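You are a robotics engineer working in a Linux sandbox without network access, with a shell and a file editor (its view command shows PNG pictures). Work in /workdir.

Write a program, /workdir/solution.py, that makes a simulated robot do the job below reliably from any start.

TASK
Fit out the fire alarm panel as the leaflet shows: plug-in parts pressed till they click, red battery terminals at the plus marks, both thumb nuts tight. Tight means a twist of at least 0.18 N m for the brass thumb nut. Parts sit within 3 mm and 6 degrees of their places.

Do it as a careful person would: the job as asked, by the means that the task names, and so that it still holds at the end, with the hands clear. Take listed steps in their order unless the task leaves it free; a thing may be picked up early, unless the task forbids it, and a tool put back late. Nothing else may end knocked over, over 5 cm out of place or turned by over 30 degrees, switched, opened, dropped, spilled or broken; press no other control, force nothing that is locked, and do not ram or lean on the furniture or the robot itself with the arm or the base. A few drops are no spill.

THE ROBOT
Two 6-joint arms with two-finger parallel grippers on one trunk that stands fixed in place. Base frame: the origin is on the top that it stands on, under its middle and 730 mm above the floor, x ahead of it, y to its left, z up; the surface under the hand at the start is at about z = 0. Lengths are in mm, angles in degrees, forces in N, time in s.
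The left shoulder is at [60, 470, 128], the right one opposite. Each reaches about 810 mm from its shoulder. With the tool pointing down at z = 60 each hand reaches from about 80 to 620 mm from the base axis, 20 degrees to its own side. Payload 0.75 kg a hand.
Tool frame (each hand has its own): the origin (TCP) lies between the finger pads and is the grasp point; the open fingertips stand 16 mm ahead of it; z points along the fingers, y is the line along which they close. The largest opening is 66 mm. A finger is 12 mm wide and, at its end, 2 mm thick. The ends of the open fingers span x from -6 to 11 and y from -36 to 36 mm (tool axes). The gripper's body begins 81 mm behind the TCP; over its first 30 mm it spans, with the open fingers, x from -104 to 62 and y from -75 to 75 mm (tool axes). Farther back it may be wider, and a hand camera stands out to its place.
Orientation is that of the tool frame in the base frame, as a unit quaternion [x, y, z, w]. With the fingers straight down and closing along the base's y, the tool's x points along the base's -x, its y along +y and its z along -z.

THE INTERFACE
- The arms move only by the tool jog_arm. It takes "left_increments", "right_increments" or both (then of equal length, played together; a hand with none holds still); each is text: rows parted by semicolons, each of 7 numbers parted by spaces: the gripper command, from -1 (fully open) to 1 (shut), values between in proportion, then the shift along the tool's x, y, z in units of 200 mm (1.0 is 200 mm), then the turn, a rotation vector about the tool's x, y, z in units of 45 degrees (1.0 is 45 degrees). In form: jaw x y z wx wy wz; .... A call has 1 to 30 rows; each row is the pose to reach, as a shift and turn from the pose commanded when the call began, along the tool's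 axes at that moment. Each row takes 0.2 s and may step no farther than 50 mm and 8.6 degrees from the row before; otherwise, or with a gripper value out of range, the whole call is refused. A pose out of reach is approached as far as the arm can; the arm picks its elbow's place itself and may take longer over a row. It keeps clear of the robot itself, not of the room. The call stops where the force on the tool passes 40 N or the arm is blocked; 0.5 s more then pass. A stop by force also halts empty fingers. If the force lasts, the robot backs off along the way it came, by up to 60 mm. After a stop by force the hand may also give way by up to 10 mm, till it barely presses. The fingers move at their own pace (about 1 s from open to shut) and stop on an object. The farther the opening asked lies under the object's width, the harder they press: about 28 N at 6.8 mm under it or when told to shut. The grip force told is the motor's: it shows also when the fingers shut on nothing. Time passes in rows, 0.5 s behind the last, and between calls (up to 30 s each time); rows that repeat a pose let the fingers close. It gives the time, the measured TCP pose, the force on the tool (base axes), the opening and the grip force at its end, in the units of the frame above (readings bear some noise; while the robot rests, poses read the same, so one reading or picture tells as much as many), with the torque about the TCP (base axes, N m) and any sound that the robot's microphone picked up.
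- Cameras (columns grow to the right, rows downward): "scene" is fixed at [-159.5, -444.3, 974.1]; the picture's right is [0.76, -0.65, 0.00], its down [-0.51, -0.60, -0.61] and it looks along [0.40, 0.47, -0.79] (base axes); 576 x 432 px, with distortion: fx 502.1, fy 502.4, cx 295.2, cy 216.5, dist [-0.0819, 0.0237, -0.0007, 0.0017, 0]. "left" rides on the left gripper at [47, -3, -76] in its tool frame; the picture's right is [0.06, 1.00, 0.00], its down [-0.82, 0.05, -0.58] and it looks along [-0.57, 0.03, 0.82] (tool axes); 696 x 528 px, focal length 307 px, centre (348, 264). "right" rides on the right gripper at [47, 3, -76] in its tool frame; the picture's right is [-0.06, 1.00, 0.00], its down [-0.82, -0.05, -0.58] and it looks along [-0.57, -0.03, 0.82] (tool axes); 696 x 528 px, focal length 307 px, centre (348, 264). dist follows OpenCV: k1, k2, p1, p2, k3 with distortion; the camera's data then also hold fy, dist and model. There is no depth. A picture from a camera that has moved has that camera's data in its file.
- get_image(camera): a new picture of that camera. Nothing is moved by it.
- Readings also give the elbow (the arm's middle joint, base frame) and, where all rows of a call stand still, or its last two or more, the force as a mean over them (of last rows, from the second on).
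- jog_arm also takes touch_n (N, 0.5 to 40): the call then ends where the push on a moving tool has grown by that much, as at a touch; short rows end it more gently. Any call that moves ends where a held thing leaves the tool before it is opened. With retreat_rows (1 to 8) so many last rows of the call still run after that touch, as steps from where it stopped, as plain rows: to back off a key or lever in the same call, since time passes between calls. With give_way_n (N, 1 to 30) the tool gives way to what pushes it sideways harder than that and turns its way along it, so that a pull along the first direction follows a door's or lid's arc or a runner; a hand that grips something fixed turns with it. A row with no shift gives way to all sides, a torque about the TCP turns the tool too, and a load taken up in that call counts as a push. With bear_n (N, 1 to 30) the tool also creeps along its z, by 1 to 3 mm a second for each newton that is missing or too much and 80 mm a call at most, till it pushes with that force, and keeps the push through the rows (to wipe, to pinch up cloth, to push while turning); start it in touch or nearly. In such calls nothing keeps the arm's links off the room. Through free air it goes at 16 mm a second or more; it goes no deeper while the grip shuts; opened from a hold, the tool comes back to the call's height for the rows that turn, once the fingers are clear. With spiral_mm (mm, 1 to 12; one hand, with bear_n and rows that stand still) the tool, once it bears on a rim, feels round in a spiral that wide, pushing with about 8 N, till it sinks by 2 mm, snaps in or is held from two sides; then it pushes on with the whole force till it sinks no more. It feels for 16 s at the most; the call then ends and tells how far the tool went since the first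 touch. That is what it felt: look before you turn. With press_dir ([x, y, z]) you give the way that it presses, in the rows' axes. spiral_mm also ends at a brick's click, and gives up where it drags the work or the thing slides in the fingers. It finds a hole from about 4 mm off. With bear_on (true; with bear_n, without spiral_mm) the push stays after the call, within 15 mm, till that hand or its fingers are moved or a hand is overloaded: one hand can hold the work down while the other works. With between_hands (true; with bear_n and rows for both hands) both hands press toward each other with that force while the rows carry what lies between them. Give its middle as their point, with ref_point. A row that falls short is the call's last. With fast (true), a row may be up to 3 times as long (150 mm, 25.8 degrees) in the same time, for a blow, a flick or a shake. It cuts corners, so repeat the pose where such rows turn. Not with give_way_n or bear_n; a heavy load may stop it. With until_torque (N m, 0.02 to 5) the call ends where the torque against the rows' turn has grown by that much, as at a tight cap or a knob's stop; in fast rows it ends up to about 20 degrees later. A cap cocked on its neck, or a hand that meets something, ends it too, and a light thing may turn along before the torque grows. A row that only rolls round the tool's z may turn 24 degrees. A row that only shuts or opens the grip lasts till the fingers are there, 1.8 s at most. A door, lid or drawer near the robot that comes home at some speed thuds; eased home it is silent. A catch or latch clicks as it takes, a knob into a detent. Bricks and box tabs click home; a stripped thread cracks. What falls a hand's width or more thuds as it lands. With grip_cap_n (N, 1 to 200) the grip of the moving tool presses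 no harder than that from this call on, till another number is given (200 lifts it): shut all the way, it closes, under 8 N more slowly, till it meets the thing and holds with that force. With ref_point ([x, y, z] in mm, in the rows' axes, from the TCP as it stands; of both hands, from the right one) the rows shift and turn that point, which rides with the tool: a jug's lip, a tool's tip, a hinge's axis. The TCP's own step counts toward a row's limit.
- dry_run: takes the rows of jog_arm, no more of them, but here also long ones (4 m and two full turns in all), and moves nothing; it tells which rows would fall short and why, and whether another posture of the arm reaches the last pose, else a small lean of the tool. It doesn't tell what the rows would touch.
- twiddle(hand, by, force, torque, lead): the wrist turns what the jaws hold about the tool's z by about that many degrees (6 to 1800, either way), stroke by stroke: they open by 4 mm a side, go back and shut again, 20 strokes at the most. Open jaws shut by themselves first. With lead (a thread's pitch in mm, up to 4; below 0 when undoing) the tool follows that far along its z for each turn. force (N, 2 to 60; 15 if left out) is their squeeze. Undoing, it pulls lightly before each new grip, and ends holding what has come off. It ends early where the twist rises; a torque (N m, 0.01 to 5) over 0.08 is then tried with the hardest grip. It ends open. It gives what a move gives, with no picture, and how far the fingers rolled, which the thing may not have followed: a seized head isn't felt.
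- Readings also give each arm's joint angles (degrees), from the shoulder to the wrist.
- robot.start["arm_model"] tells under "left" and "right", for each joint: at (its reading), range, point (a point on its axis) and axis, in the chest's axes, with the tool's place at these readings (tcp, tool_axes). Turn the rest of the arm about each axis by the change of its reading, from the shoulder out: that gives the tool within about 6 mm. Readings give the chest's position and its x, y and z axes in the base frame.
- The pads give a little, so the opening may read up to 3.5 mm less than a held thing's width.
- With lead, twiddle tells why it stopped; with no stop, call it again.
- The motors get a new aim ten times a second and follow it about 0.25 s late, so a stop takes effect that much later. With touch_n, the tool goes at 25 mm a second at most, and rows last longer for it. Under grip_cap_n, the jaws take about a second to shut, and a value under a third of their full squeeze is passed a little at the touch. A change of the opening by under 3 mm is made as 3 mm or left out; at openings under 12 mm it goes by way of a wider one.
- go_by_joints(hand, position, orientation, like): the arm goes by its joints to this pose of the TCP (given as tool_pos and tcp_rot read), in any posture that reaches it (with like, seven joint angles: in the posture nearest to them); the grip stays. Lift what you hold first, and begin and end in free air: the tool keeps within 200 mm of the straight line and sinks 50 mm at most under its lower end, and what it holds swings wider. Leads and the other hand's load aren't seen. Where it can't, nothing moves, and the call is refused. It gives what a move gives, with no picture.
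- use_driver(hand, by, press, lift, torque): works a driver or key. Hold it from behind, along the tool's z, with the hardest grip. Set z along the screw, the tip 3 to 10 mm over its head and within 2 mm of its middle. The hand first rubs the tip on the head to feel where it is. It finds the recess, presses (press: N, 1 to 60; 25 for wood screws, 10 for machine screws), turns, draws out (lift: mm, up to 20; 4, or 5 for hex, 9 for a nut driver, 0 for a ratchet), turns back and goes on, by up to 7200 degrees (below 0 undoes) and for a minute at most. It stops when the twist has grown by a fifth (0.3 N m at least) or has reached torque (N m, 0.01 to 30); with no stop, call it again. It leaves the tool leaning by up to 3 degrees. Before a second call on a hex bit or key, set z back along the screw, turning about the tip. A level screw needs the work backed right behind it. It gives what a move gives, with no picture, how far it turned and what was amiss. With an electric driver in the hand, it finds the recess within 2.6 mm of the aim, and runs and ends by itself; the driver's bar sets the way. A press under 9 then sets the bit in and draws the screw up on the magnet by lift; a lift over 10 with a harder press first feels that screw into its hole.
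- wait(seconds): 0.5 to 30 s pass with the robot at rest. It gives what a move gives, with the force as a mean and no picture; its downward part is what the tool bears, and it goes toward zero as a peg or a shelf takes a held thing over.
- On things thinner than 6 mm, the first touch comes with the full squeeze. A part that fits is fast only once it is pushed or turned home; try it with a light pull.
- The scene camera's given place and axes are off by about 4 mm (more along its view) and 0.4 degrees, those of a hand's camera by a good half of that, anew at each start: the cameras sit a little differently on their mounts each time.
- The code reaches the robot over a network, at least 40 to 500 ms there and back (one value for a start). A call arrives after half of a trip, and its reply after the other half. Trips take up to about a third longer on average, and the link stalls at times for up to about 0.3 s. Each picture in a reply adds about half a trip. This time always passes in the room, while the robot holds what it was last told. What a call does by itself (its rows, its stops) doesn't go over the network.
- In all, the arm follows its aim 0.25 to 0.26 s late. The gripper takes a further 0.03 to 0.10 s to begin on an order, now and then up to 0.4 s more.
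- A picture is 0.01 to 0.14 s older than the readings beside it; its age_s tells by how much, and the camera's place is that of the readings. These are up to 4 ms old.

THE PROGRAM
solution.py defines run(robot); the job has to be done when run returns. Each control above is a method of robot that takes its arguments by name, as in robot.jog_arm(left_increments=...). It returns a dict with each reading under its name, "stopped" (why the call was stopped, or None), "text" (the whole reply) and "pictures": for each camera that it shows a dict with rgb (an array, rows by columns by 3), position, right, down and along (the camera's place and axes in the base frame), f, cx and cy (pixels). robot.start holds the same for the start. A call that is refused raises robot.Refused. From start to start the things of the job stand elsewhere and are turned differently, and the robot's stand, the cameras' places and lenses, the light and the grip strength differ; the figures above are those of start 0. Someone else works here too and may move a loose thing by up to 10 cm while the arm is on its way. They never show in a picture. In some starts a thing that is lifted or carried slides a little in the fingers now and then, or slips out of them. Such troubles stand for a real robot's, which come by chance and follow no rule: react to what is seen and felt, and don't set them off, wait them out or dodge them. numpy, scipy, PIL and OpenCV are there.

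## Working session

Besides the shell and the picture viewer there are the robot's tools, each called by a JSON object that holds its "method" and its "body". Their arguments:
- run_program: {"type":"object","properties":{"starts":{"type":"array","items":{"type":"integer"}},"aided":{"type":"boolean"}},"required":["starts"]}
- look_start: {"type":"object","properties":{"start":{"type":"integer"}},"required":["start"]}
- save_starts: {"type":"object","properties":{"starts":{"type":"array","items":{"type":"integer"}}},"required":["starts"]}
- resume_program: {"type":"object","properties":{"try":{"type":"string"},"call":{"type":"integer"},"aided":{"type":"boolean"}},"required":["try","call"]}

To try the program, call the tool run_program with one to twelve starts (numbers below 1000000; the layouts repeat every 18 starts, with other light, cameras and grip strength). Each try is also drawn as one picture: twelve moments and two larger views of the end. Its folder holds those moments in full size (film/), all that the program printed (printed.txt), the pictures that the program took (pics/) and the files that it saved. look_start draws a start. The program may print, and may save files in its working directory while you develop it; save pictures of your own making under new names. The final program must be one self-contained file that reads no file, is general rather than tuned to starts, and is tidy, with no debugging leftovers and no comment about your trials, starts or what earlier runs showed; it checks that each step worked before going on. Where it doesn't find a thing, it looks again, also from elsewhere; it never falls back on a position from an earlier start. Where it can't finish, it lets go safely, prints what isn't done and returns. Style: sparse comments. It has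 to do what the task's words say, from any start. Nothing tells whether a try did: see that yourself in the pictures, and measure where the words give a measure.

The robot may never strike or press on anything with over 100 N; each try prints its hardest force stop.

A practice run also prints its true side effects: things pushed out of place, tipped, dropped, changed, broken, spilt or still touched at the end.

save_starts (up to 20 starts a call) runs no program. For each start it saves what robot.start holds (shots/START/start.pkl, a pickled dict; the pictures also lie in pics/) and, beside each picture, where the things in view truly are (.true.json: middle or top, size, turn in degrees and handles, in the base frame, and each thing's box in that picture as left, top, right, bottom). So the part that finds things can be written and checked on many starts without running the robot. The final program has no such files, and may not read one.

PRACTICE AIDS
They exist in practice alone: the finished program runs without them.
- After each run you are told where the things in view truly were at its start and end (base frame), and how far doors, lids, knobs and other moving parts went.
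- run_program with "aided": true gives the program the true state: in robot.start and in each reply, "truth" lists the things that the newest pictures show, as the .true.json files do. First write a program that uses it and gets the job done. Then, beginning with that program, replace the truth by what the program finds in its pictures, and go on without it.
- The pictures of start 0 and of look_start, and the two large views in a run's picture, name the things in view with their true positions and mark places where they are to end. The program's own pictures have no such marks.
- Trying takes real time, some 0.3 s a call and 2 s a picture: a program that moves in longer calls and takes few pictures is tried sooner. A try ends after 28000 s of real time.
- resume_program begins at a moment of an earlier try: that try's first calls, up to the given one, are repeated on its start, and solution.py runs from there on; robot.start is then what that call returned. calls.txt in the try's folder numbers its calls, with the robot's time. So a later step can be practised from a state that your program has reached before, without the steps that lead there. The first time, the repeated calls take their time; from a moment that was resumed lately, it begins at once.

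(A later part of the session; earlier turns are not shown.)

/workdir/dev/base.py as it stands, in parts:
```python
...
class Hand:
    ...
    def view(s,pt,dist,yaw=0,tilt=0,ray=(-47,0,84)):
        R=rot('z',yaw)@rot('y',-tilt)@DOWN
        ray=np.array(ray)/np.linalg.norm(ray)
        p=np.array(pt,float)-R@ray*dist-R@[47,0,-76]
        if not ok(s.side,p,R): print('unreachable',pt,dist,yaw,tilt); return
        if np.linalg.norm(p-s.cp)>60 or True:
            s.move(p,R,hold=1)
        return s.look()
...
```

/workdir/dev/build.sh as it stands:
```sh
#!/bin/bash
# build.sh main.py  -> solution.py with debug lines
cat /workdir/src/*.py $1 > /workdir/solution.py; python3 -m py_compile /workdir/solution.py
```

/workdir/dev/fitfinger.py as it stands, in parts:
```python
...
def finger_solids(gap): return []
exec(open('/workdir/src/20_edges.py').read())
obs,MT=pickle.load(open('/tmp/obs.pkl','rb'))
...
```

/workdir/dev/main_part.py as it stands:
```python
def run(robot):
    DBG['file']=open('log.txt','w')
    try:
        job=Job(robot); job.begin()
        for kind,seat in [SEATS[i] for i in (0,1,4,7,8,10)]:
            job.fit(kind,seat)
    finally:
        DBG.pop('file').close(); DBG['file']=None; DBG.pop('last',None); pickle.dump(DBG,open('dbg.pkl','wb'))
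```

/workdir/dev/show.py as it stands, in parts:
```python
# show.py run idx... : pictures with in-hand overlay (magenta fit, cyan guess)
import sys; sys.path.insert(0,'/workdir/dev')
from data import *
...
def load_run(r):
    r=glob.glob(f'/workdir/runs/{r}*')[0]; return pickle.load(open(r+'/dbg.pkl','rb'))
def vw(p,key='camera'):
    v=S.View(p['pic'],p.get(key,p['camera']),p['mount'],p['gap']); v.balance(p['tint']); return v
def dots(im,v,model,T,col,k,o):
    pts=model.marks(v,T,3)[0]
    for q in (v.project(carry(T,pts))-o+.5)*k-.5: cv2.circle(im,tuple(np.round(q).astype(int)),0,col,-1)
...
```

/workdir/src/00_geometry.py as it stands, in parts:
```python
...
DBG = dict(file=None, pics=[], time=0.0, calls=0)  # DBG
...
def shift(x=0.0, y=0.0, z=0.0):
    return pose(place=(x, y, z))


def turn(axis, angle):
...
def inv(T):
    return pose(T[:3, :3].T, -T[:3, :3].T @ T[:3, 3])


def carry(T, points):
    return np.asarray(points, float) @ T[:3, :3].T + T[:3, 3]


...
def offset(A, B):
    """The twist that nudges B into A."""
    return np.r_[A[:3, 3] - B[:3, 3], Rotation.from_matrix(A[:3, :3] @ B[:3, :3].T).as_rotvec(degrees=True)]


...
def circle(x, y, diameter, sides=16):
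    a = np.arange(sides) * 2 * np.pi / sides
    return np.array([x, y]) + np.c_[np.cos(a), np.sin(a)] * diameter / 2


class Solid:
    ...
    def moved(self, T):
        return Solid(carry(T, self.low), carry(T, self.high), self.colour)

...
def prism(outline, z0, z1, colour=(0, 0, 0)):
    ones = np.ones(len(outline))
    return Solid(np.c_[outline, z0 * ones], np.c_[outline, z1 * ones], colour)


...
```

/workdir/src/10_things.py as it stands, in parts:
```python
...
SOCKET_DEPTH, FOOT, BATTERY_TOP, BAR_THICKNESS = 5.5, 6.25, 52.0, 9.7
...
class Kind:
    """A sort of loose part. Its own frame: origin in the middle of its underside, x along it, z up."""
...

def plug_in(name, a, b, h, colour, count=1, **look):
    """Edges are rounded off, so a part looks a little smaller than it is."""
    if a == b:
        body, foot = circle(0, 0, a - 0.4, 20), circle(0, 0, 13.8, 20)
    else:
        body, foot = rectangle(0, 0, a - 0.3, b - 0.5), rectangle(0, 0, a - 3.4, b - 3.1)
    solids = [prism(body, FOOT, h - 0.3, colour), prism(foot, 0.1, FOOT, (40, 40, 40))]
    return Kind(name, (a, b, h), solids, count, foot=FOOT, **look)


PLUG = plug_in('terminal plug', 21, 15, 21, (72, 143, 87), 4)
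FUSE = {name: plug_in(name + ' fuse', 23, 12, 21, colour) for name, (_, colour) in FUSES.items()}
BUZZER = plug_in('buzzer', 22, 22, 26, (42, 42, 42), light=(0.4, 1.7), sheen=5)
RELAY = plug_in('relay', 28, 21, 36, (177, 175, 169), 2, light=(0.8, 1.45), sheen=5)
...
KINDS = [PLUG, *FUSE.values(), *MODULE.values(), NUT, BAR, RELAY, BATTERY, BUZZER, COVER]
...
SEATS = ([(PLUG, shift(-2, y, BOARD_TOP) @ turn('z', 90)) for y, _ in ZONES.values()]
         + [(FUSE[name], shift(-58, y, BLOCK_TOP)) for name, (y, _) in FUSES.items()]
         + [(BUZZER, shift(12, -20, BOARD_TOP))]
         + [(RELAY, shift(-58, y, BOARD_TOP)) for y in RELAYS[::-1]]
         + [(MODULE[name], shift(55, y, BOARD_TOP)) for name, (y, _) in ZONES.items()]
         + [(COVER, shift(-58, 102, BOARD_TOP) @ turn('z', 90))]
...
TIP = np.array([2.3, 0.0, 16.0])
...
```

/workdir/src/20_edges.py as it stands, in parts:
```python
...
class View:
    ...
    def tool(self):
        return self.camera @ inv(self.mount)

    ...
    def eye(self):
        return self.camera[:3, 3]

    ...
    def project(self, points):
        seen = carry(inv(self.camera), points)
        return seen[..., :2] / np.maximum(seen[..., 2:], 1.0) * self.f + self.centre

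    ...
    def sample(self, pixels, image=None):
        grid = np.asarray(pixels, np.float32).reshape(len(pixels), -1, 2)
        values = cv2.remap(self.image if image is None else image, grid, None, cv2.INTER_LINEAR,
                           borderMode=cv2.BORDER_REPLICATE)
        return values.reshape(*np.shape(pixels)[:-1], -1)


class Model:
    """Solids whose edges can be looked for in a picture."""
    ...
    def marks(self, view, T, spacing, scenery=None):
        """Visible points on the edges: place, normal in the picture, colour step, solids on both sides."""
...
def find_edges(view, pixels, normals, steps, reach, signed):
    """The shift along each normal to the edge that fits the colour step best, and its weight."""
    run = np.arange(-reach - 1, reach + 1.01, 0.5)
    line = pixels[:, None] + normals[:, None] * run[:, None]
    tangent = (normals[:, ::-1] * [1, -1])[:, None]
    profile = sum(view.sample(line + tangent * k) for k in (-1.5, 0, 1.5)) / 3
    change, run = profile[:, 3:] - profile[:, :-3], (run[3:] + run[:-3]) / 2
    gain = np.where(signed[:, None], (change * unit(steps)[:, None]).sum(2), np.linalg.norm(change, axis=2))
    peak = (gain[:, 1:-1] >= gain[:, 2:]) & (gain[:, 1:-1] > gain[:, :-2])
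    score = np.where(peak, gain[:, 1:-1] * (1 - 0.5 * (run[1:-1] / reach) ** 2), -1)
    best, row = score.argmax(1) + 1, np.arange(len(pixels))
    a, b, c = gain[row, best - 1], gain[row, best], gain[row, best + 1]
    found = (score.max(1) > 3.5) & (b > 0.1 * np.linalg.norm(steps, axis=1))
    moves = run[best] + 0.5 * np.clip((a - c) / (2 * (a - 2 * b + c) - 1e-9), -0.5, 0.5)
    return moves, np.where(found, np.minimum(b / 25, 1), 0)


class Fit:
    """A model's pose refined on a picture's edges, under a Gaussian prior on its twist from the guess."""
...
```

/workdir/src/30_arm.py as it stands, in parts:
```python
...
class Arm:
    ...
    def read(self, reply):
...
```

```bash
cd /workdir && grep -E "PLAN|press|line up|seated|in hand|TROUBLE|stopped" runs/009_start0/log.txt | sed -E 's/left_tool_pos.*(heard|spiral|felt)/ ... \1/' | cut -c1-330 | head -80; ls -la --time-style=full-iso runs/009_start0 runs/010_start0 | head -30
```

```text
115/34 PLAN terminal plug left cost 2.2 21.0 35.0 [-165.04   45.26    7.5 ] (0, 1, 0) -> [-270.   14.    0.] False [ 70.  47.  65.  -8. 104.  -6.] [  58.   28.  112.   59.   67. -134.]
146/44    in hand 16 [ 0.94  0.99  0.82 -0.  ] [ 0.24 -0.11  0.68 -0.05  0.4  -0.13]
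152/47 PLAN terminal plug left cost 0.1 15.0 29.0 [-270.    14.    10.5] (0, 0, 1) -> [-2.  12.   9.8] True [ 83.  21. 101.  -4.  58.  22.] [ 53.  41.  65.  -4.  75. -38.]
178/56    in hand 18 [ 0.46  0.62  0.81 -0.  ] [ 5.02  0.14  0.69 -0.21  8.63 -0.08]
178/56    line up [-0.04 -0.15 -9.62 -0.11 -0.1  -0.19]
182/60    in hand 19 [ 0.35  0.53  0.53 -0.  ] [ 6.92  7.56 -8.69 -1.17  2.24  1.19]
182/60    line up [ 0.92  0.71  1.84  0.2  -0.32  0.11]
184/62    in hand 20 [ 0.27  0.57  0.68 -0.  ] [3.89 5.2  2.25 0.59 6.7  0.17]
184/62    line up [-1.19 -0.21 -0.84 -0.1   0.18 -0.13]
197/66    press 15 {'spiral_mm': 3} time_s: 197.3 |  ... heard: snap | stopped in row 2 (left hand): it sank and bears again, or is held from two sides; the commanded pose is now the measured one
197/66    pressed [-0.89  1.81 -1.81 -0.34 -1.11  0.69]
200/69    seated 21 [ 0.99  0.77  1.   -0.  ] [-0.29  0.29  1.58 -0.77  0.01  0.94]
200/69 PLAN terminal plug left cost 1.1 21.0 35.0 [-189.18   -0.26    7.5 ] (0, 1, 0) -> [-220.   14.    0.] False [ 80.  54.  52. -20. 109. -25.] [  54.   23.  119.   67.   55. -131.]
222/78    in hand 23 [ 0.98  0.98  0.83 -0.  ] [-0.77 -0.14  1.37 -0.04 -0.98  0.04]
228/81 PLAN terminal plug left cost 0.1 15.0 29.0 [-220.    14.    10.5] (0, 0, 1) -> [-2.  52.   9.8] True [76. 23. 98. -4. 59. 35.] [ 50.  34.  76.  -4.  70. -41.]
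250/88    in hand 25 [ 0.59  0.56  0.82 -0.  ] [ 3.69 -0.54  5.68  1.23  3.46  0.17]
250/88    line up [ 2.37 -6.05 -2.08 -3.37 -1.66 -0.36]
255/92    in hand 26 [ 0.36  0.7   0.89 -0.  ] [ 6.79  0.   -2.96  0.02 21.48  0.39]
255/92    line up [-3.42  0.59 -3.32  0.18  0.29 -0.42]
258/95    in hand 27 [ 0.39  0.64  0.9  -0.  ] [ 2.41 -0.05  4.85 -0.35 16.1  -0.12]
258/95    line up [-0.73 -0.01  0.34 -0.01  0.24  0.08]
281/99    press 15 {'spiral_mm': 3} time_s: 280.8 | left_tool_pos: [387.4, 90.7, 40.2] | left_tcp_rot: [0.707, 0.706, 0.024, 0.038] | left_contact_force: [1.2, 5.0, 10.8] | left_mean force: [0.01, 1.68, 8.59] | left_ft_torque: [0.16, 0.14, -0.06] | left_finger_gap: 14.0 | left_gripper_force: 27.9 | left_joint angles: [50.4, 31.8
281/99    pressed [-2.36 -1.63 -2.67 -0.15 -0.96  2.68]
284/102    seated 28 [ 0.39  0.64  0.9  -0.  ] [ 0.63  4.74  3.09 16.1  -0.64  0.4 ]
284/102 PLAN brown fuse left cost 1.5 23.0 37.0 [-57.15 257.58   6.  ] (0, 1, 0) -> [-20. 314.   0.] False [ 41.  29.  98. -17.  86. -17.] [  -2.   33.  101.   32.   91. -148.]
288/104 TROUBLE the brown fuse is not where it was
288/104 PLAN brown fuse left cost 2.4 23.0 37.0 [ -5.39 280.8    6.  ] (0, 1, 0) -> [-20. 314.   0.] False [ 35.  30.  94. -21.  84. -26.] [  -2.   35.  100.   33.   93. -149.]
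311/112    stopped: stopped in row 30 (left hand): the held thing left the tool; the commanded pose is now the measured one
311/112 TROUBLE the left arm was stopped: stopped in row 30 (left hand): the held thing left the tool; the commanded pose is now the measured one
311/112 PLAN brown fuse left cost 1.0 23.0 37.0 [ -3.76 281.1   26.3 ] (0, 1, 0) -> [-20. 314.   0.] False [ 36.  32.  89. -22.  93. -26.] [  -1.   31.  103.   31.   88. -148.]
320/115 TROUBLE the brown fuse is not where it was
320/115 PLAN brown fuse left cost 1.7 23.0 37.0 [-135.74  313.5     6.  ] (0, 1, 0) -> [-95. 364.   0.] False [ -6.  -8. 157.  55.  46.  46.] [ 57.   8. 146. -63.  63. 153.]
346/124 TROUBLE the brown fuse was not gripped well
346/124 PLAN brown fuse left cost 2.0 23.0 37.0 [-139.64  315.42    6.  ] (0, 1, 0) -> [-45. 339.   0.] False [ -4. -10. 157.  51.  45.  52.] [  -6.   30.  107.   30.   90. -152.]
360/132 TROUBLE the brown fuse was not gripped well
360/132 PLAN brown fuse left cost 2.0 23.0 37.0 [-139.62  315.08    6.  ] (0, 1, 0) -> [-45. 339.   0.] False [ -4. -10. 157.  51.  45.  52.] [  -6.   30.  107.   30.   90. -152.]
374/140 TROUBLE the brown fuse was not gripped well
374/140 PLAN brown fuse left cost 2.0 23.0 37.0 [-139.63  315.09    6.  ] (0, 1, 0) -> [-45. 339.   0.] False [ -4. -10. 157.  51.  45.  52.] [  -6.   30.  107.   30.   90. -152.]
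388/148 TROUBLE the brown fuse was not gripped well
388/148 PLAN brown fuse left cost 2.0 23.0 37.0 [-139.69  315.18    6.  ] (0, 1, 0) -> [-45. 339.   0.] False [ -4. -10. 157.  51.  45.  52.] [  -6.   30.  107.   30.   90. -152.]
401/156 TROUBLE the brown fuse was not gripped well
401/156 PLAN buzzer left cost 3.2 22.0 30.0 [-144.1   129.08   11.  ] (0, 1, 0) -> [-195.   39.    0.] False [ 64.  34.  88. -12.  92. -12.] [ 97.  24. 119. -74.  61. 137.]
428/164    in hand 38 [ 0.93  0.99  0.81 -0.  ] [-0.07 -0.06 -1.86 -0.22  1.98  0.14]
434/167 PLAN buzzer left cost 0.1 22.0 36.0 [-195.   39.   13.] (0, 0, 1) -> [ 12.  -20.    9.8] True [ 72.  20. 103.  -4.  58.   1.] [ 54.  49.  49.  -4.  82. -67.]
456/174    in hand 40 [ 0.66  0.87  0.82 -0.  ] [-0.76  0.09 -0.14  1.04  1.77  0.41]
456/174    line up [ 0.41  1.48 -8.39 -1.95 -0.63  0.42]
459/177    in hand 41 [ 0.8   0.88  0.83 -0.  ] [ 0.91 -0.43 -1.08  1.82  1.22 -0.07]
459/177    line up [-0.6  -0.45 -1.57 -1.8  -0.97 -0.27]
463/181    in hand 42 [ 0.71  0.88  0.82 -0.  ] [ 0.15 -0.2  -0.29  1.31 -0.35  0.4 ]
463/181    line up [-1.85 -0.49 -2.13 -0.43 -1.12  0.1 ]
477/185    press 15 {'spiral_mm': 3} time_s: 477.0 | left_tool_pos: [400.2, 25.1, 37.5] | left_tcp_rot: [0.867, 0.494, 0.033, 0.051] | left_contact_force: [0.4, 1.3, 5.3] | left_mean force: [-2.33, 2.66, 8.48] | left_ft_torque: [0.13, 0.07, 0.03] | left_finger_gap: 20.0 | left_gripper_force: 27.8 | left_joint angles: [53.7, 42.8
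477/185    pressed [-1.14  1.51  0.83 -1.16 -0.93  0.98]
480/188    seated 43 [ 1.    0.87  1.   -0.  ] [-0.2   0.08 -0.32  2.23 -0.59 -2.09]
480/188 PLAN relay left cost 1.9 28.0 42.0 [-105.18  270.07   10.5 ] (0, 1, 0) -> [-70. 264.   0.] False [ 52.  18. 117. -26.  75. -27.] [   6.   25.  115.   38.   83. -148.]
499/196    in hand 45 [0.95 0.97 0.86 0.04] [-0.39 -0.07  0.56  0.36  2.28  0.19]
505/199 PLAN relay left cost 0.1 21.0 35.0 [-70. 264.  18.] (0, 0, 1) -> [-58.  -13.    9.8] True [ 33.   4. 126.  -4.  51.  -8.] [59. 38. 69. -4. 73. 58.]
526/206    in hand 47 [0.47 0.99 0.57 0.1 ] [  78.4    99.66   35.04  -14.07  120.5  -120.26]
526/206    line up [-1.76 -0.13 -9.25 -0.27  0.23  0.09]
530/210    in hand 48 [0.47 0.99 0.57 0.1 ] [  76.98  100.17   24.43  -13.99  119.97 -120.73]
530/210    line up [-0.52  0.53  0.73  0.23  0.15  0.12]
534/214    in hand 49 [0.47 0.99 0.57 0.1 ] [  76.31  101.01   25.08  -14.16  119.92 -120.37]
534/214    line up [-0.18  0.65  0.44  0.06  0.06 -0.19]
552/215    press 15 {'spiral_mm': 3} time_s: 552.5 | left_tool_pos: [334.9, 32.6, 45.6] | left_tcp_rot: [0.021, 0.999, 0.019, 0.026] | left_contact_force: [0.4, 3.6, 3.6] | left_mean force: [0.0, 2.6, 8.92] | left_ft_torque: [-0.08, -0.1, 0.0] | left_finger_gap: 20.0 | left_gripper_force: 28.4 | left_joint angles: [59.3, 37.4, 0
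552/215    pressed [-1.87  0.21  1.24  0.03  0.22 -0.04]
556/218    seated 50 [0.47 0.99 0.57 0.1 ] [-80.6   82.44   0.26  14.1  120.4  120.01]
556/218 PLAN blue zone module left cost 1.3 46.0 60.0 [-32.37 440.8    9.  ] (0, 1, 0) -> [-32.37 440.8    0.  ] False [  9.  27. 103. -20.  86. -19.] [ 28.  19. 124. -51.  75. 146.]
580/226    in hand 52 [0.96 0.99 0.9  0.  ] [ 0.19 -0.03  1.47  0.8   2.35  0.06]
586/229 PLAN blue zone module left cost 0.1 18.0 32.0 [-32.37 440.8   20.  ] (0, 0, 1) -> [55.  12.   9.8] True [ -2.   2. 127.  -4.  52.  -3.] [48. 50. 45. -4. 85. 47.]
610/238    in hand 54 [ 0.67  0.44  0.84 -0.  ] [-0.16  0.01  2.58 -0.16  9.12 -0.41]
610/238    line up [ 1.09  0.51 -7.71 -0.58 -0.02  0.17]
614/242    in hand 55 [ 0.53  0.47  0.83 -0.  ] [ 1.72 -0.08 -1.53 -0.36  9.62  0.73]
614/242    line up [-1.39  0.31 -1.02  0.03  0.47  0.07]
618/246    in hand 56 [ 0.6   0.44  0.85 -0.  ] [-1.09  0.24  5.76 -0.11  9.34 -0.92]
618/246    line up [-0.01 -0.28  1.03 -0.24 -0.07 -0.04]
637/247    press 15 {'spiral_mm': 3} time_s: 637.2 | left_tool_pos: [449.4, 58.8, 53.3] | left_tcp_rot: [0.01, 0.999, 0.017, 0.029] | left_contact_force: [-3.4, 3.7, 9.8] | left_mean force: [-1.89, 1.27, 7.9] | left_ft_torque: [0.08, 0.08, -0.16] | left_finger_gap: 17.0 | left_gripper_force: 28.1 | left_joint angles: [47.9, 48.7
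637/247    pressed [ 0.76 -0.31  5.72 -0.94 -0.74  0.44]
640/250    seated 57 [ 0.98  0.71  1.   -0.  ] [-0.99 -0.06  2.95  0.14  1.14  0.24]
runs/009_start0:
total 64080
drwxr-xr-x  4 agent agent     4096 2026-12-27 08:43:31.852049512 +0000 .
drwxr-xr-x 29 agent agent     4096 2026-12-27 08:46:02.516042746 +0000 ..
-rw-r--r--  1 agent agent     4936 1970-01-01 00:00:00.000000000 +0000 calls.txt
-rw-r--r--  1 agent agent 64145548 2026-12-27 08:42:59.232050977 +0000 dbg.pkl
drwxr-xr-x  2 agent agent     4096 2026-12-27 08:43:31.772049516 +0000 film
-rw-r--r--  1 agent agent  1338419 1970-01-01 00:00:00.000000000 +0000 film.png
-rw-r--r--  1 agent agent    24206 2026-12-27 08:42:59.196050979 +0000 log.txt
drwxr-xr-x  2 agent agent     4096 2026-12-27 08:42:58.996438399 +0000 pics
-rw-r--r--  1 agent agent        0 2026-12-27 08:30:12.476167592 +0000 printed.txt
-rw-r--r--  1 agent agent    80506 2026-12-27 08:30:12.145788285 +0000 solution.py

runs/010_start0:
total 1380
drwxr-xr-x  4 agent agent    4096 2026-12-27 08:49:52.108032435 +0000 .
drwxr-xr-x 29 agent agent    4096 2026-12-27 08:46:02.516042746 +0000 ..
-rw-r--r--  1 agent agent   47874 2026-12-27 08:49:40.460032958 +0000 L.pkl
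-rw-r--r--  1 agent agent    3465 1970-01-01 00:00:00.000000000 +0000 calls.txt
drwxr-xr-x  2 agent agent    4096 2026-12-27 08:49:52.088032436 +0000 film
-rw-r--r--  1 agent agent 1254632 1970-01-01 00:00:00.000000000 +0000 film.png
drwxr-xr-x  2 agent agent    4096 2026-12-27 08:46:02.897362670 +0000 pics
-rw-r--r--  1 agent agent      22 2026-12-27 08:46:04.064042676 +0000 printed.txt
-rw-r--r--  1 agent agent   81472 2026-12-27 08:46:02.521069605 +0000 solution.py
```

```bash
cd /workdir && grep -E "press 15" runs/009_start0/log.txt | sed -E 's/left_tool_pos.*left_contact/contact/; s/left_joint angles.*chest axes[^|]*\|//' | cut -c1-700; ls runs/009_start0/pics | head; python3 - <<'E'
import json,glob
print(open(sorted(glob.glob('/workdir/runs/009_start0/pics/*.json'))[5]).read()[:600])
E
cat dev/data.py
```

```text
197/66    press 15 {'spiral_mm': 3} time_s: 197.3 | contact_force: [1.3, -1.1, 2.9] | left_mean force: [0.41, -0.33, 8.66] | left_ft_torque: [0.17, 0.07, -0.05] | left_finger_gap: 14.0 | left_gripper_force: 27.9 |  heard: snap | stopped in row 2 (left hand): it sank and bears again, or is held from two sides; the commanded pose is now the measured one
281/99    press 15 {'spiral_mm': 3} time_s: 280.8 | contact_force: [1.2, 5.0, 10.8] | left_mean force: [0.01, 1.68, 8.59] | left_ft_torque: [0.16, 0.14, -0.06] | left_finger_gap: 14.0 | left_gripper_force: 27.9 | left_joint angles: [50.4, 31.8, 0.0, 80.2, -3.5, 64.1, -38.3] | left_elbow: [193.0, 308.9, 350.7] | right_tool_pos: [254.9, -434.7, 205.9] | right_tcp_rot: [0.0, 0.999, 0.031, -0.01] | right_contact_force: [-0.7, 0.8, -0.2] | right_mean force: [-0.01, -0.01, -0.02] | right_ft_torque: [-0.01, 0.0, 0.01] | right_finger_gap: 66.0 | right_gripper_force: 0.1 | right_joint angles: [6.6, -30.2, 0.0, 122.6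, 3.7, 88.4, 6.5] | right_elbow: [-39.0, -481.0, 416.8] | left joints allow a turn abo
477/185    press 15 {'spiral_mm': 3} time_s: 477.0 | contact_force: [0.4, 1.3, 5.3] | left_mean force: [-2.33, 2.66, 8.48] | left_ft_torque: [0.13, 0.07, 0.03] | left_finger_gap: 20.0 | left_gripper_force: 27.8 |  stopped in row 2 (left hand): it sank and bears again, or is held from two sides; the commanded pose is now the measured one
552/215    press 15 {'spiral_mm': 3} time_s: 552.5 | contact_force: [0.4, 3.6, 3.6] | left_mean force: [0.0, 2.6, 8.92] | left_ft_torque: [-0.08, -0.1, 0.0] | left_finger_gap: 20.0 | left_gripper_force: 28.4 | left_joint angles: [59.3, 37.4, 0.0, 69.0, -3.8, 73.8, 57.8] | left_elbow: [176.9, 273.0, 330.1] | right_tool_pos: [254.9, -434.8, 205.9] | right_tcp_rot: [0.0, 0.999, 0.031, -0.01] | right_contact_force: [0.2, -0.1, -0.3] | right_mean force: [0.03, -0.02, 0.03] | right_ft_torque: [0.0, -0.02, -0.02] | right_finger_gap: 66.0 | right_gripper_force: 0.2 | right_joint angles: [6.6, -30.2, 0.0, 122.6, 3.7, 88.4, 6.4] | right_elbow: [-39.0, -481.0, 416.8] | left joints allow a turn about th
637/247    press 15 {'spiral_mm': 3} time_s: 637.2 | contact_force: [-3.4, 3.7, 9.8] | left_mean force: [-1.89, 1.27, 7.9] | left_ft_torque: [0.08, 0.08, -0.16] | left_finger_gap: 17.0 | left_gripper_force: 28.1 | left_joint angles: [47.9, 48.7, 0.0, 46.7, -3.8, 83.8, 47.1] | left_elbow: [238.0, 274.0, 280.9] | right_tool_pos: [254.9, -434.8, 205.9] | right_tcp_rot: [0.0, 0.999, 0.031, -0.01] | right_contact_force: [-0.3, 0.7, -0.7] | right_mean force: [-0.04, 0.04, -0.05] | right_ft_torque: [0.0, 0.03, -0.02] | right_finger_gap: 66.0 | right_gripper_force: 0.0 | right_joint angles: [6.6, -30.2, 0.0, 122.6, 3.7, 88.4, 6.4] | right_elbow: [-39.0, -481.0, 416.8] | left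 joints allow a turn abou
000_left.json
000_left.png
000_right.json
000_right.png
000_scene.json
000_scene.png
003_left.json
003_left.png
006_left.json
006_left.png
{"position": [357.8, 184.8, 239.3], "right": [0.9279, 0.3602, 0.096], "down": [0.3555, -0.9326, 0.0619], "along": [0.1118, -0.0233, -0.9934], "f": 307.3, "cx": 348.0, "cy": 264.0, "age_s": 0.034}
import sys,pickle,glob,json,os; sys.path.insert(0,'/workdir')
import numpy as np
def things_of(d):
    return d if isinstance(d,list) else d.get('things',[])
def load(s):
    run=f'/workdir/runs/{"007" if s<9 else "008"}_start{s}'
    D=pickle.load(open(run+'/dbg.pkl','rb'))
    T={}
    Z=np.eye(4); Z[2,3]=1.1
    for p in D['pics']:
        for k in('final','seen','fbase'):
            if k in p: p[k]=Z@p[k]
    L=[x for f in glob.glob(f'/workdir/shots/{s}/pics/*.true.json') for x in things_of(json.load(open(f)))]
    for p in D['pics']:
        t=p.get('truth')
        if t: L+= things_of(t) if not isinstance(t,dict) or 'things' in t else [x for v in t.values() for x in v]
    for x in L: T[(x['name'],tuple(x['centre']))]=x
    D['truth']=list(T.values())
    return D
def view_of(S,p,key='final'):
    v=S.View(p['pic'],p[key] if key in p else p['final'],p['fmount'],p['gap']); v.balance(p['tint']); return v

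def run4(S):
    D=load(0); r=type('R',(),{})(); r.start=pickle.load(open('/workdir/shots/0/start.pkl','rb')); b=S.Bench(r)
    b.calibration.values=D['cal'].copy(); b.calibration.values[2]-=1.1; b.calibration.publish(); V=[]
    for i,l in enumerate([l for l in pickle.load(open('/workdir/runs/004_start0/log.pkl','rb')) if l['kind']=='pic']):
        a=b.left if i<21 else b.right; q=a.inverse(a.stated_camera(l['pic'])@S.inv(a.stated_mount))
        v=S.View(l['pic'],a.tool(q)@a.mount(),a.mount(),66); v.balance(a.tint); V.append(v)
    return V,b
```

```bash
cd /workdir && grep -E "press 15" runs/009_start0/log.txt | sed -E 's/.*right_elbow[^|]*\|//' | cut -c1-900; sed -n 1,16p runs/009_start0/calls.txt; ls runs/009_start0/pics | sed -n 7,24p | tr '\n' ' '
```

```text
 left joints allow a turn about the tool's z of: [130.0, -210.0] | the left tool went since the first touch: [-4.4, 4.8, -5.9] | chest position: [0.1, 0.1, 128.0] | chest axes: [[1.0, 0.0, 0.0], [0.0, 1.0, 0.0], [0.0, 0.0, 1.0]] | heard: snap | stopped in row 2 (left hand): it sank and bears again, or is held from two sides; the commanded pose is now the measured one
 left joints allow a turn about the tool's z of: [130.0, -210.0] | the left tool went since the first touch: [-4.0, -0.3, -0.8] | chest position: [0.1, 0.1, 128.0] | chest axes: [[1.0, 0.0, 0.0001], [0.0, 1.0, 0.0], [-0.0001, 0.0, 1.0]]
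 left joints allow a turn about the tool's z of: [110.0, -240.0] | the left tool went since the first touch: [-1.6, 2.4, -4.4] | chest position: [0.1, 0.1, 128.0] | chest axes: [[1.0, 0.0, 0.0001], [0.0, 1.0, 0.0], [-0.0001, 0.0, 1.0]] | stopped in row 2 (left hand): it sank and bears again, or is held from two sides; the commanded pose is now the measured one
 left joints allow a turn about the tool's z of: [230.0, -110.0] | the left tool went since the first touch: [-2.2, 1.5, -4.1] | chest position: [0.1, 0.1, 128.0] | chest axes: [[1.0, 0.0, 0.0001], [0.0, 1.0, 0.0], [-0.0001, 0.0, 1.0]]
 left joints allow a turn about the tool's z of: [220.0, -120.0] | the left tool went since the first touch: [0.2, 0.4, -0.2] | chest position: [0.1, 0.1, 128.0] | chest axes: [[1.0, 0.0, 0.0001], [0.0, 1.0, 0.0], [-0.0001, 0.0, 1.0]]
1 1.9 s jog_arm
2 4.5 s jog_arm
3 4.9 s get_image
4 7.5 s jog_arm
5 8.0 s get_image
6 11.8 s jog_arm
7 12.4 s get_image
8 17.7 s jog_arm
9 18.2 s get_image
10 22.1 s jog_arm
11 22.6 s get_image
12 28.9 s jog_arm
13 29.4 s get_image
14 35.6 s jog_arm
15 36.0 s get_image
16 40.3 s jog_arm
003_left.json 003_left.png 006_left.json 006_left.png 008_left.json 008_left.png 011_left.json 011_left.png 013_left.json 013_left.png 016_left.json 016_left.png 019_left.json 019_left.png 021_right.json 021_right.png 025_right.json 025_right.png 
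```

```bash
cd /workdir
python3 dev/show.py 009 17 18 20 25 27 42 49 56
```

```text
(no output)
```

View /tmp/m.png

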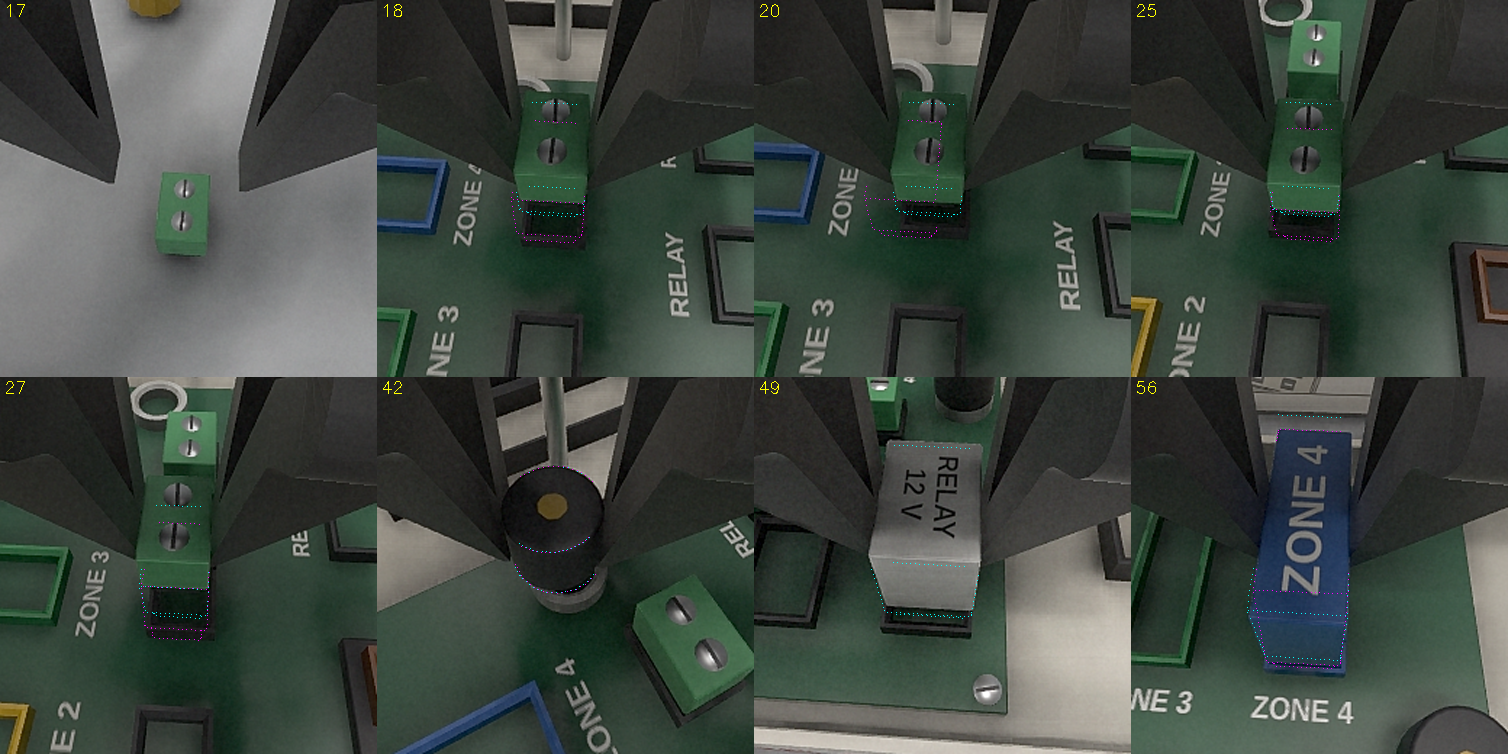

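```bash
cd /workdir && cat > /tmp/a2.py <<'E'
import sys; sys.path.insert(0,'/workdir/dev')
from show import *
D=load_run('009'); ims=[]
def rect(i,T,z,a=14,k=12):
    p=D['pics'][i]; v=vw(p,'seen')
    g=np.stack(np.meshgrid(np.arange(-a,a,1/k),np.arange(-a,a,1/k)),-1)
    P=carry(T,np.concatenate([g,np.full(g.shape[:2]+(1,),z)],-1))
    im=v.sample(v.project(P)); im=np.ascontiguousarray(np.clip(255*(np.clip(im[...,::-1],0,255)/255)**0.75,0,255).astype(np.uint8))
    for x in range(-12,13,2):
        c=int((x+a)*k); cv2.line(im,(c,0),(c,10 if x%10 else 22),(0,255,255),1); cv2.line(im,(0,c),(10 if x%10 else 22,c),(0,255,255),1)
        for y in range(-12,13,2): im[int((y+a)*k),c]=(0,0,255)
    cv2.putText(im,str(i),(24,40),0,.55,(0,255,255),1); return im
for i in (21,25,40,42): ims.append(rect(i,SEATS[0][1],21))
ims.append(rect(43,SEATS[7][1],26)); ims.append(rect(47,SEATS[7][1],26)); ims.append(rect(50,SEATS[8][1],36,16,10.5)); ims.append(rect(57,SEATS[10][1],40,28,6))
cv2.imwrite('/tmp/m.png',np.vstack([np.hstack(ims[:4]),np.hstack(ims[4:])]))
E
python3 /tmp/a2.py
```

```text
(no output)
```

View /tmp/m.png

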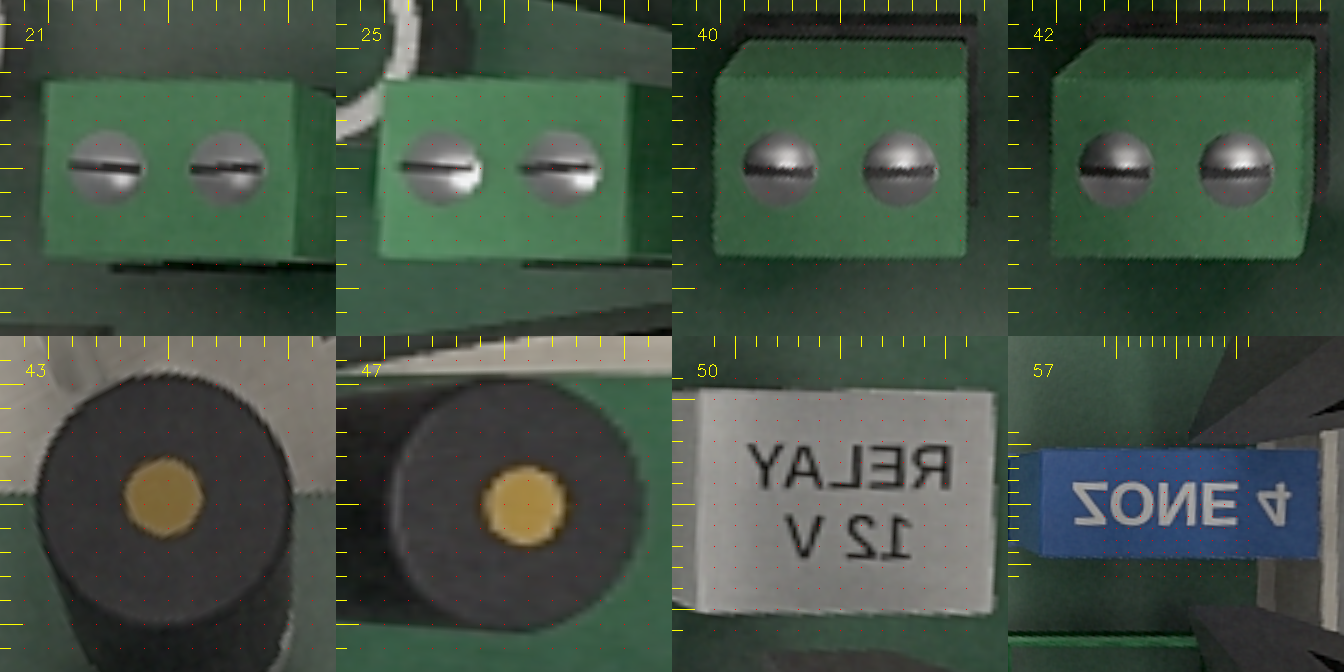

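```bash
cd /workdir && python3 - <<'E'
import re
p='src/10_things.py'; s=open(p).read()
s=s.replace('''def plug_in(name, a, b, h, colour, count=1, **look):''','''def plug_in(name, a, b, h, colour, count=1, dots=(), **look):''')
s=s.replace('''    return Kind(name, (a, b, h), solids, count, foot=FOOT, **look)''','''    solids += [prism(circle(x, 0, 6.4, 12), h - 0.3, h - 0.1, shade) for x, shade in dots]
    return Kind(name, (a, b, h), solids, count, foot=FOOT, **look)''')
s=s.replace("(72, 143, 87), 4)","(72, 143, 87), 4, [(x, (135, 135, 138)) for x in (-5, 5)])")
s=s.replace("(42, 42, 42), light=(0.4, 1.7), sheen=5)","(42, 42, 42), 1, [(0, (170, 138, 58))], light=(0.4, 1.7), sheen=5)")
open(p,'w').write(s)
p='src/20_edges.py'; s=open(p).read()
s=s.replace("(b > 0.1 * np.linalg.norm(steps, axis=1))","(b > 0.1 * signed * np.linalg.norm(steps, axis=1))")
open(p,'w').write(s)
E
cat > src/27_held.py <<'E'
def any_edge(points, steps, sides):
    return np.ones(len(points), bool), np.zeros(len(points), bool)


def in_fingers(view, kind, expected):
    """How a part sits in the hand, and how sure that is. The hand shades it, so edges of either sign count."""
    model, pads = Model(kind.solids), view.tool @ shift(*(TIP - [0, 0, 6]))
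    points, normals, _, _ = model.marks(view, view.tool @ expected, 4)
    soft = cv2.GaussianBlur(np.sqrt(view.image + 10), (0, 0), 1.1)
    slopes = np.concatenate([cv2.Sobel(soft, -1, 1, 0), cv2.Sobel(soft, -1, 0, 1)], 2)
    local, found = carry(inv(pads) @ view.tool @ expected, points), []
    slides = np.array(list(itertools.product(np.arange(-8, 8.1, 0.5), (-0.6, 0, 0.6), np.arange(-9, 9.1, 0.75))))
    for angle in np.arange(-21, 21.1, 3):
        places = carry(pads, carry(turn('y', angle), local) + slides[:, None])
        cell = np.clip(np.round(view.project(places)).astype(int), 0, [view.width - 1, view.height - 1])
        slope = slopes[cell[..., 1], cell[..., 0]]
        across = np.linalg.norm(slope[..., :3] * normals[:, :1] + slope[..., 3:] * normals[:, 1:], axis=2)
        along = np.linalg.norm(slope[..., :3] * normals[:, 1:] - slope[..., 3:] * normals[:, :1], axis=2)
        scores = np.clip((across - along) / 1.2, 0, 1).mean(1)
        scores -= 0.08 * np.minimum(np.hypot(np.linalg.norm(slides / [3, 3, 5], axis=1), angle / 6), 1.5)
        found.append((scores.max(), angle, slides[scores.argmax()]))
    score, angle, slide = max(found, key=lambda item: item[0])
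    start = pads @ shift(*slide) @ turn('y', angle) @ inv(pads) @ view.tool @ expected
    axes = np.kron(np.eye(2), pads[:3, :3])
    spread = axes @ np.diag(np.array([1.5, 0.4, 1.5, 0.5, 1.5, 0.5]) ** 2) @ axes.T
    fit = Fit(Model([solid.moved(inv(pads) @ start) for solid in kind.solids]), view, pads, spread, (3, 2, 2), 3, choose=any_edge)
    DBG['held'] = (score, angle, slide, fit.share)  # DBG
    return inv(view.tool) @ fit.pose @ inv(pads) @ start, fit.share


E
cat > /tmp/a3.py <<'E'
import sys,time; sys.path.insert(0,'/workdir/dev')
from show import *
D=load_run('009'); ims=[]; g=None
for i,p in enumerate(D['pics']):
    if 'held' not in p: continue
    if 'held' not in D['pics'][i-1]: g=p['guess']
    v=vw(p); k=KINDS[p['held'][0]]; t=time.time(); H,sh=in_fingers(v,k,g)
    print(i,k.name,offset(H@shift(*k.centre),g@shift(*k.centre)),offset(H,g)[:3],'%.2f'%sh,DBG['held'][:3],'%.1f'%(time.time()-t))
    p['held']=(p['held'][0],H); p['guess']=g
    (x0,y0,x1,y1),z=(258,100,438,330),1.65
    im=cv2.resize(np.clip(255*(np.clip(v.image[y0:y1,x0:x1,::-1],0,255)/255)**0.75,0,255).astype(np.uint8),None,fx=z,fy=z,interpolation=cv2.INTER_CUBIC)
    dots(im,v,Model(k.solids),v.tool@H,(255,0,255),z,np.array([x0,y0])); im=np.ascontiguousarray(im[::-1,::-1]); cv2.putText(im,str(i),(4,16),0,.55,(0,255,255),1)
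    if i in (16,18,20,25,27,38,41,47,54,56): ims.append(im)
cv2.imwrite('/tmp/m.png',np.vstack([np.hstack(ims[:5]),np.hstack(ims[5:])]))
E
dev/build.sh dev/main_part.py; python3 /tmp/a3.py
```

```text
16 terminal plug [ 0.14 -0.16  1.22 -0.05  1.67 -0.02] [ 0.31 -0.16  0.97] 0.90 (np.float64(0.9735072463768116), np.float64(0.0), array([0.  , 0.  , 0.75])) 0.6
18 terminal plug [-1.73 -0.04 -2.18  0.11 -0.19  0.18] [-1.76 -0.07 -2.18] 0.81 (np.float64(0.7955365213922216), np.float64(0.0), array([-2. ,  0. , -1.5])) 0.9
19 terminal plug [-1.64 -0.05 -2.34  0.11 -0.09  0.16] [-1.66 -0.08 -2.34] 0.86 (np.float64(0.7716604667852338), np.float64(0.0), array([-2. ,  0. , -1.5])) 0.6
20 terminal plug [-1.67 -0.03 -2.3   0.01 -0.13  0.22] [-1.69 -0.04 -2.3 ] 0.86 (np.float64(0.7935735576494044), np.float64(0.0), array([-1.5 ,  0.  , -2.25])) 0.6
23 terminal plug [-0.1  -0.2  -0.24 -0.    0.91  0.11] [ 0.01 -0.19 -0.37] 0.80 (np.float64(0.9578415629049835), np.float64(0.0), array([0., 0., 0.])) 0.7
25 terminal plug [ 0.68 -0.03 -3.04  0.23 -0.28 -0.06] [ 0.62 -0.07 -3.04] 0.82 (np.float64(0.8307208287971344), np.float64(-3.0), array([ 0.5,  0. , -3. ])) 0.9
26 terminal plug [ 0.74 -0.06 -3.47  0.11 -1.65 -0.11] [ 0.44 -0.07 -3.47] 0.86 (np.float64(0.8220562386601109), np.float64(-3.0), array([ 0.5,  0. , -3. ])) 0.6
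27 terminal plug [ 0.72 -0.03 -3.2   0.06 -1.02 -0.04] [ 0.54 -0.04 -3.2 ] 0.88 (np.float64(0.817114294138712), np.float64(-3.0), array([ 0.5,  0. , -3. ])) 0.7
38 buzzer [-0.   -0.05 -2.29 -0.11  0.91  0.15] [ 0.12 -0.01 -2.46] 0.92 (np.float64(0.9820618346039017), np.float64(0.0), array([-0.5 ,  0.  , -0.75])) 0.4
40 buzzer [-0.85  0.12 -0.09  0.58  1.61  0.  ] [-0.48 -0.01 -0.09] 0.94 (np.float64(0.8288504033455806), np.float64(0.0), array([-1.,  0.,  0.])) 0.5
41 buzzer [-0.72  0.09 -0.23  0.65  1.78  0.04] [-0.31 -0.06 -0.23] 0.97 (np.float64(0.9285424840838199), np.float64(0.0), array([-0.5 ,  0.6 , -0.75])) 0.6
42 buzzer [-0.76  0.08 -0.12  0.61  1.91  0.03] [-0.33 -0.05 -0.13] 0.92 (np.float64(0.895845401436681), np.float64(3.0), array([-1.5 ,  0.  ,  0.75])) 0.6
45 relay [-0.23 -0.1  -0.31 -0.1   1.48  0.16] [ 0.03 -0.04 -0.69] 0.97 (np.float64(0.9570693130952116), np.float64(0.0), array([-0.5 ,  0.  , -0.75])) 0.8
47 relay [-1.09 -0.1  -0.69  0.13 -1.61 -0.18] [-1.6  -0.14 -0.69] 0.98 (np.float64(0.9461111111111111), np.float64(0.0), array([-1.5,  0. ,  0. ])) 0.6
48 relay [-1.11 -0.11 -0.65  0.07 -1.58 -0.11] [-1.61 -0.14 -0.65] 0.99 (np.float64(0.9461111111111111), np.float64(0.0), array([-1.5,  0. ,  0. ])) 0.6
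49 relay [-1.1  -0.12 -0.68  0.11 -1.59 -0.16] [-1.6  -0.15 -0.68] 1.00 (np.float64(0.9443498850754689), np.float64(0.0), array([-1.5 ,  0.  , -0.75])) 0.6
52 blue zone module [ 0.2  -0.04  1.41  0.14  2.1  -0.11] [ 0.64 -0.11  0.82] 0.95 (np.float64(0.9683664122137404), np.float64(0.0), array([0. , 0. , 1.5])) 1.2
54 blue zone module [ 0.8  -0.14  2.02 -0.07  0.84 -0.03] [ 1.09 -0.12  2.02] 0.96 (np.float64(0.8701767978526401), np.float64(0.0), array([0.5, 0. , 1.5])) 0.6
55 blue zone module [ 0.5  -0.07  4.21 -0.33 -0.16 -0.14] [0.45 0.05 4.21] 0.82 (np.float64(0.8570612914504677), np.float64(0.0), array([0.5, 0. , 4.5])) 0.6
56 blue zone module [ 1.11 -0.34  2.59  0.2   1.02  0.28] [ 1.47 -0.41  2.59] 0.78 (np.float64(0.8681572035642188), np.float64(0.0), array([ 1.5, -0.6,  1.5])) 0.6
```

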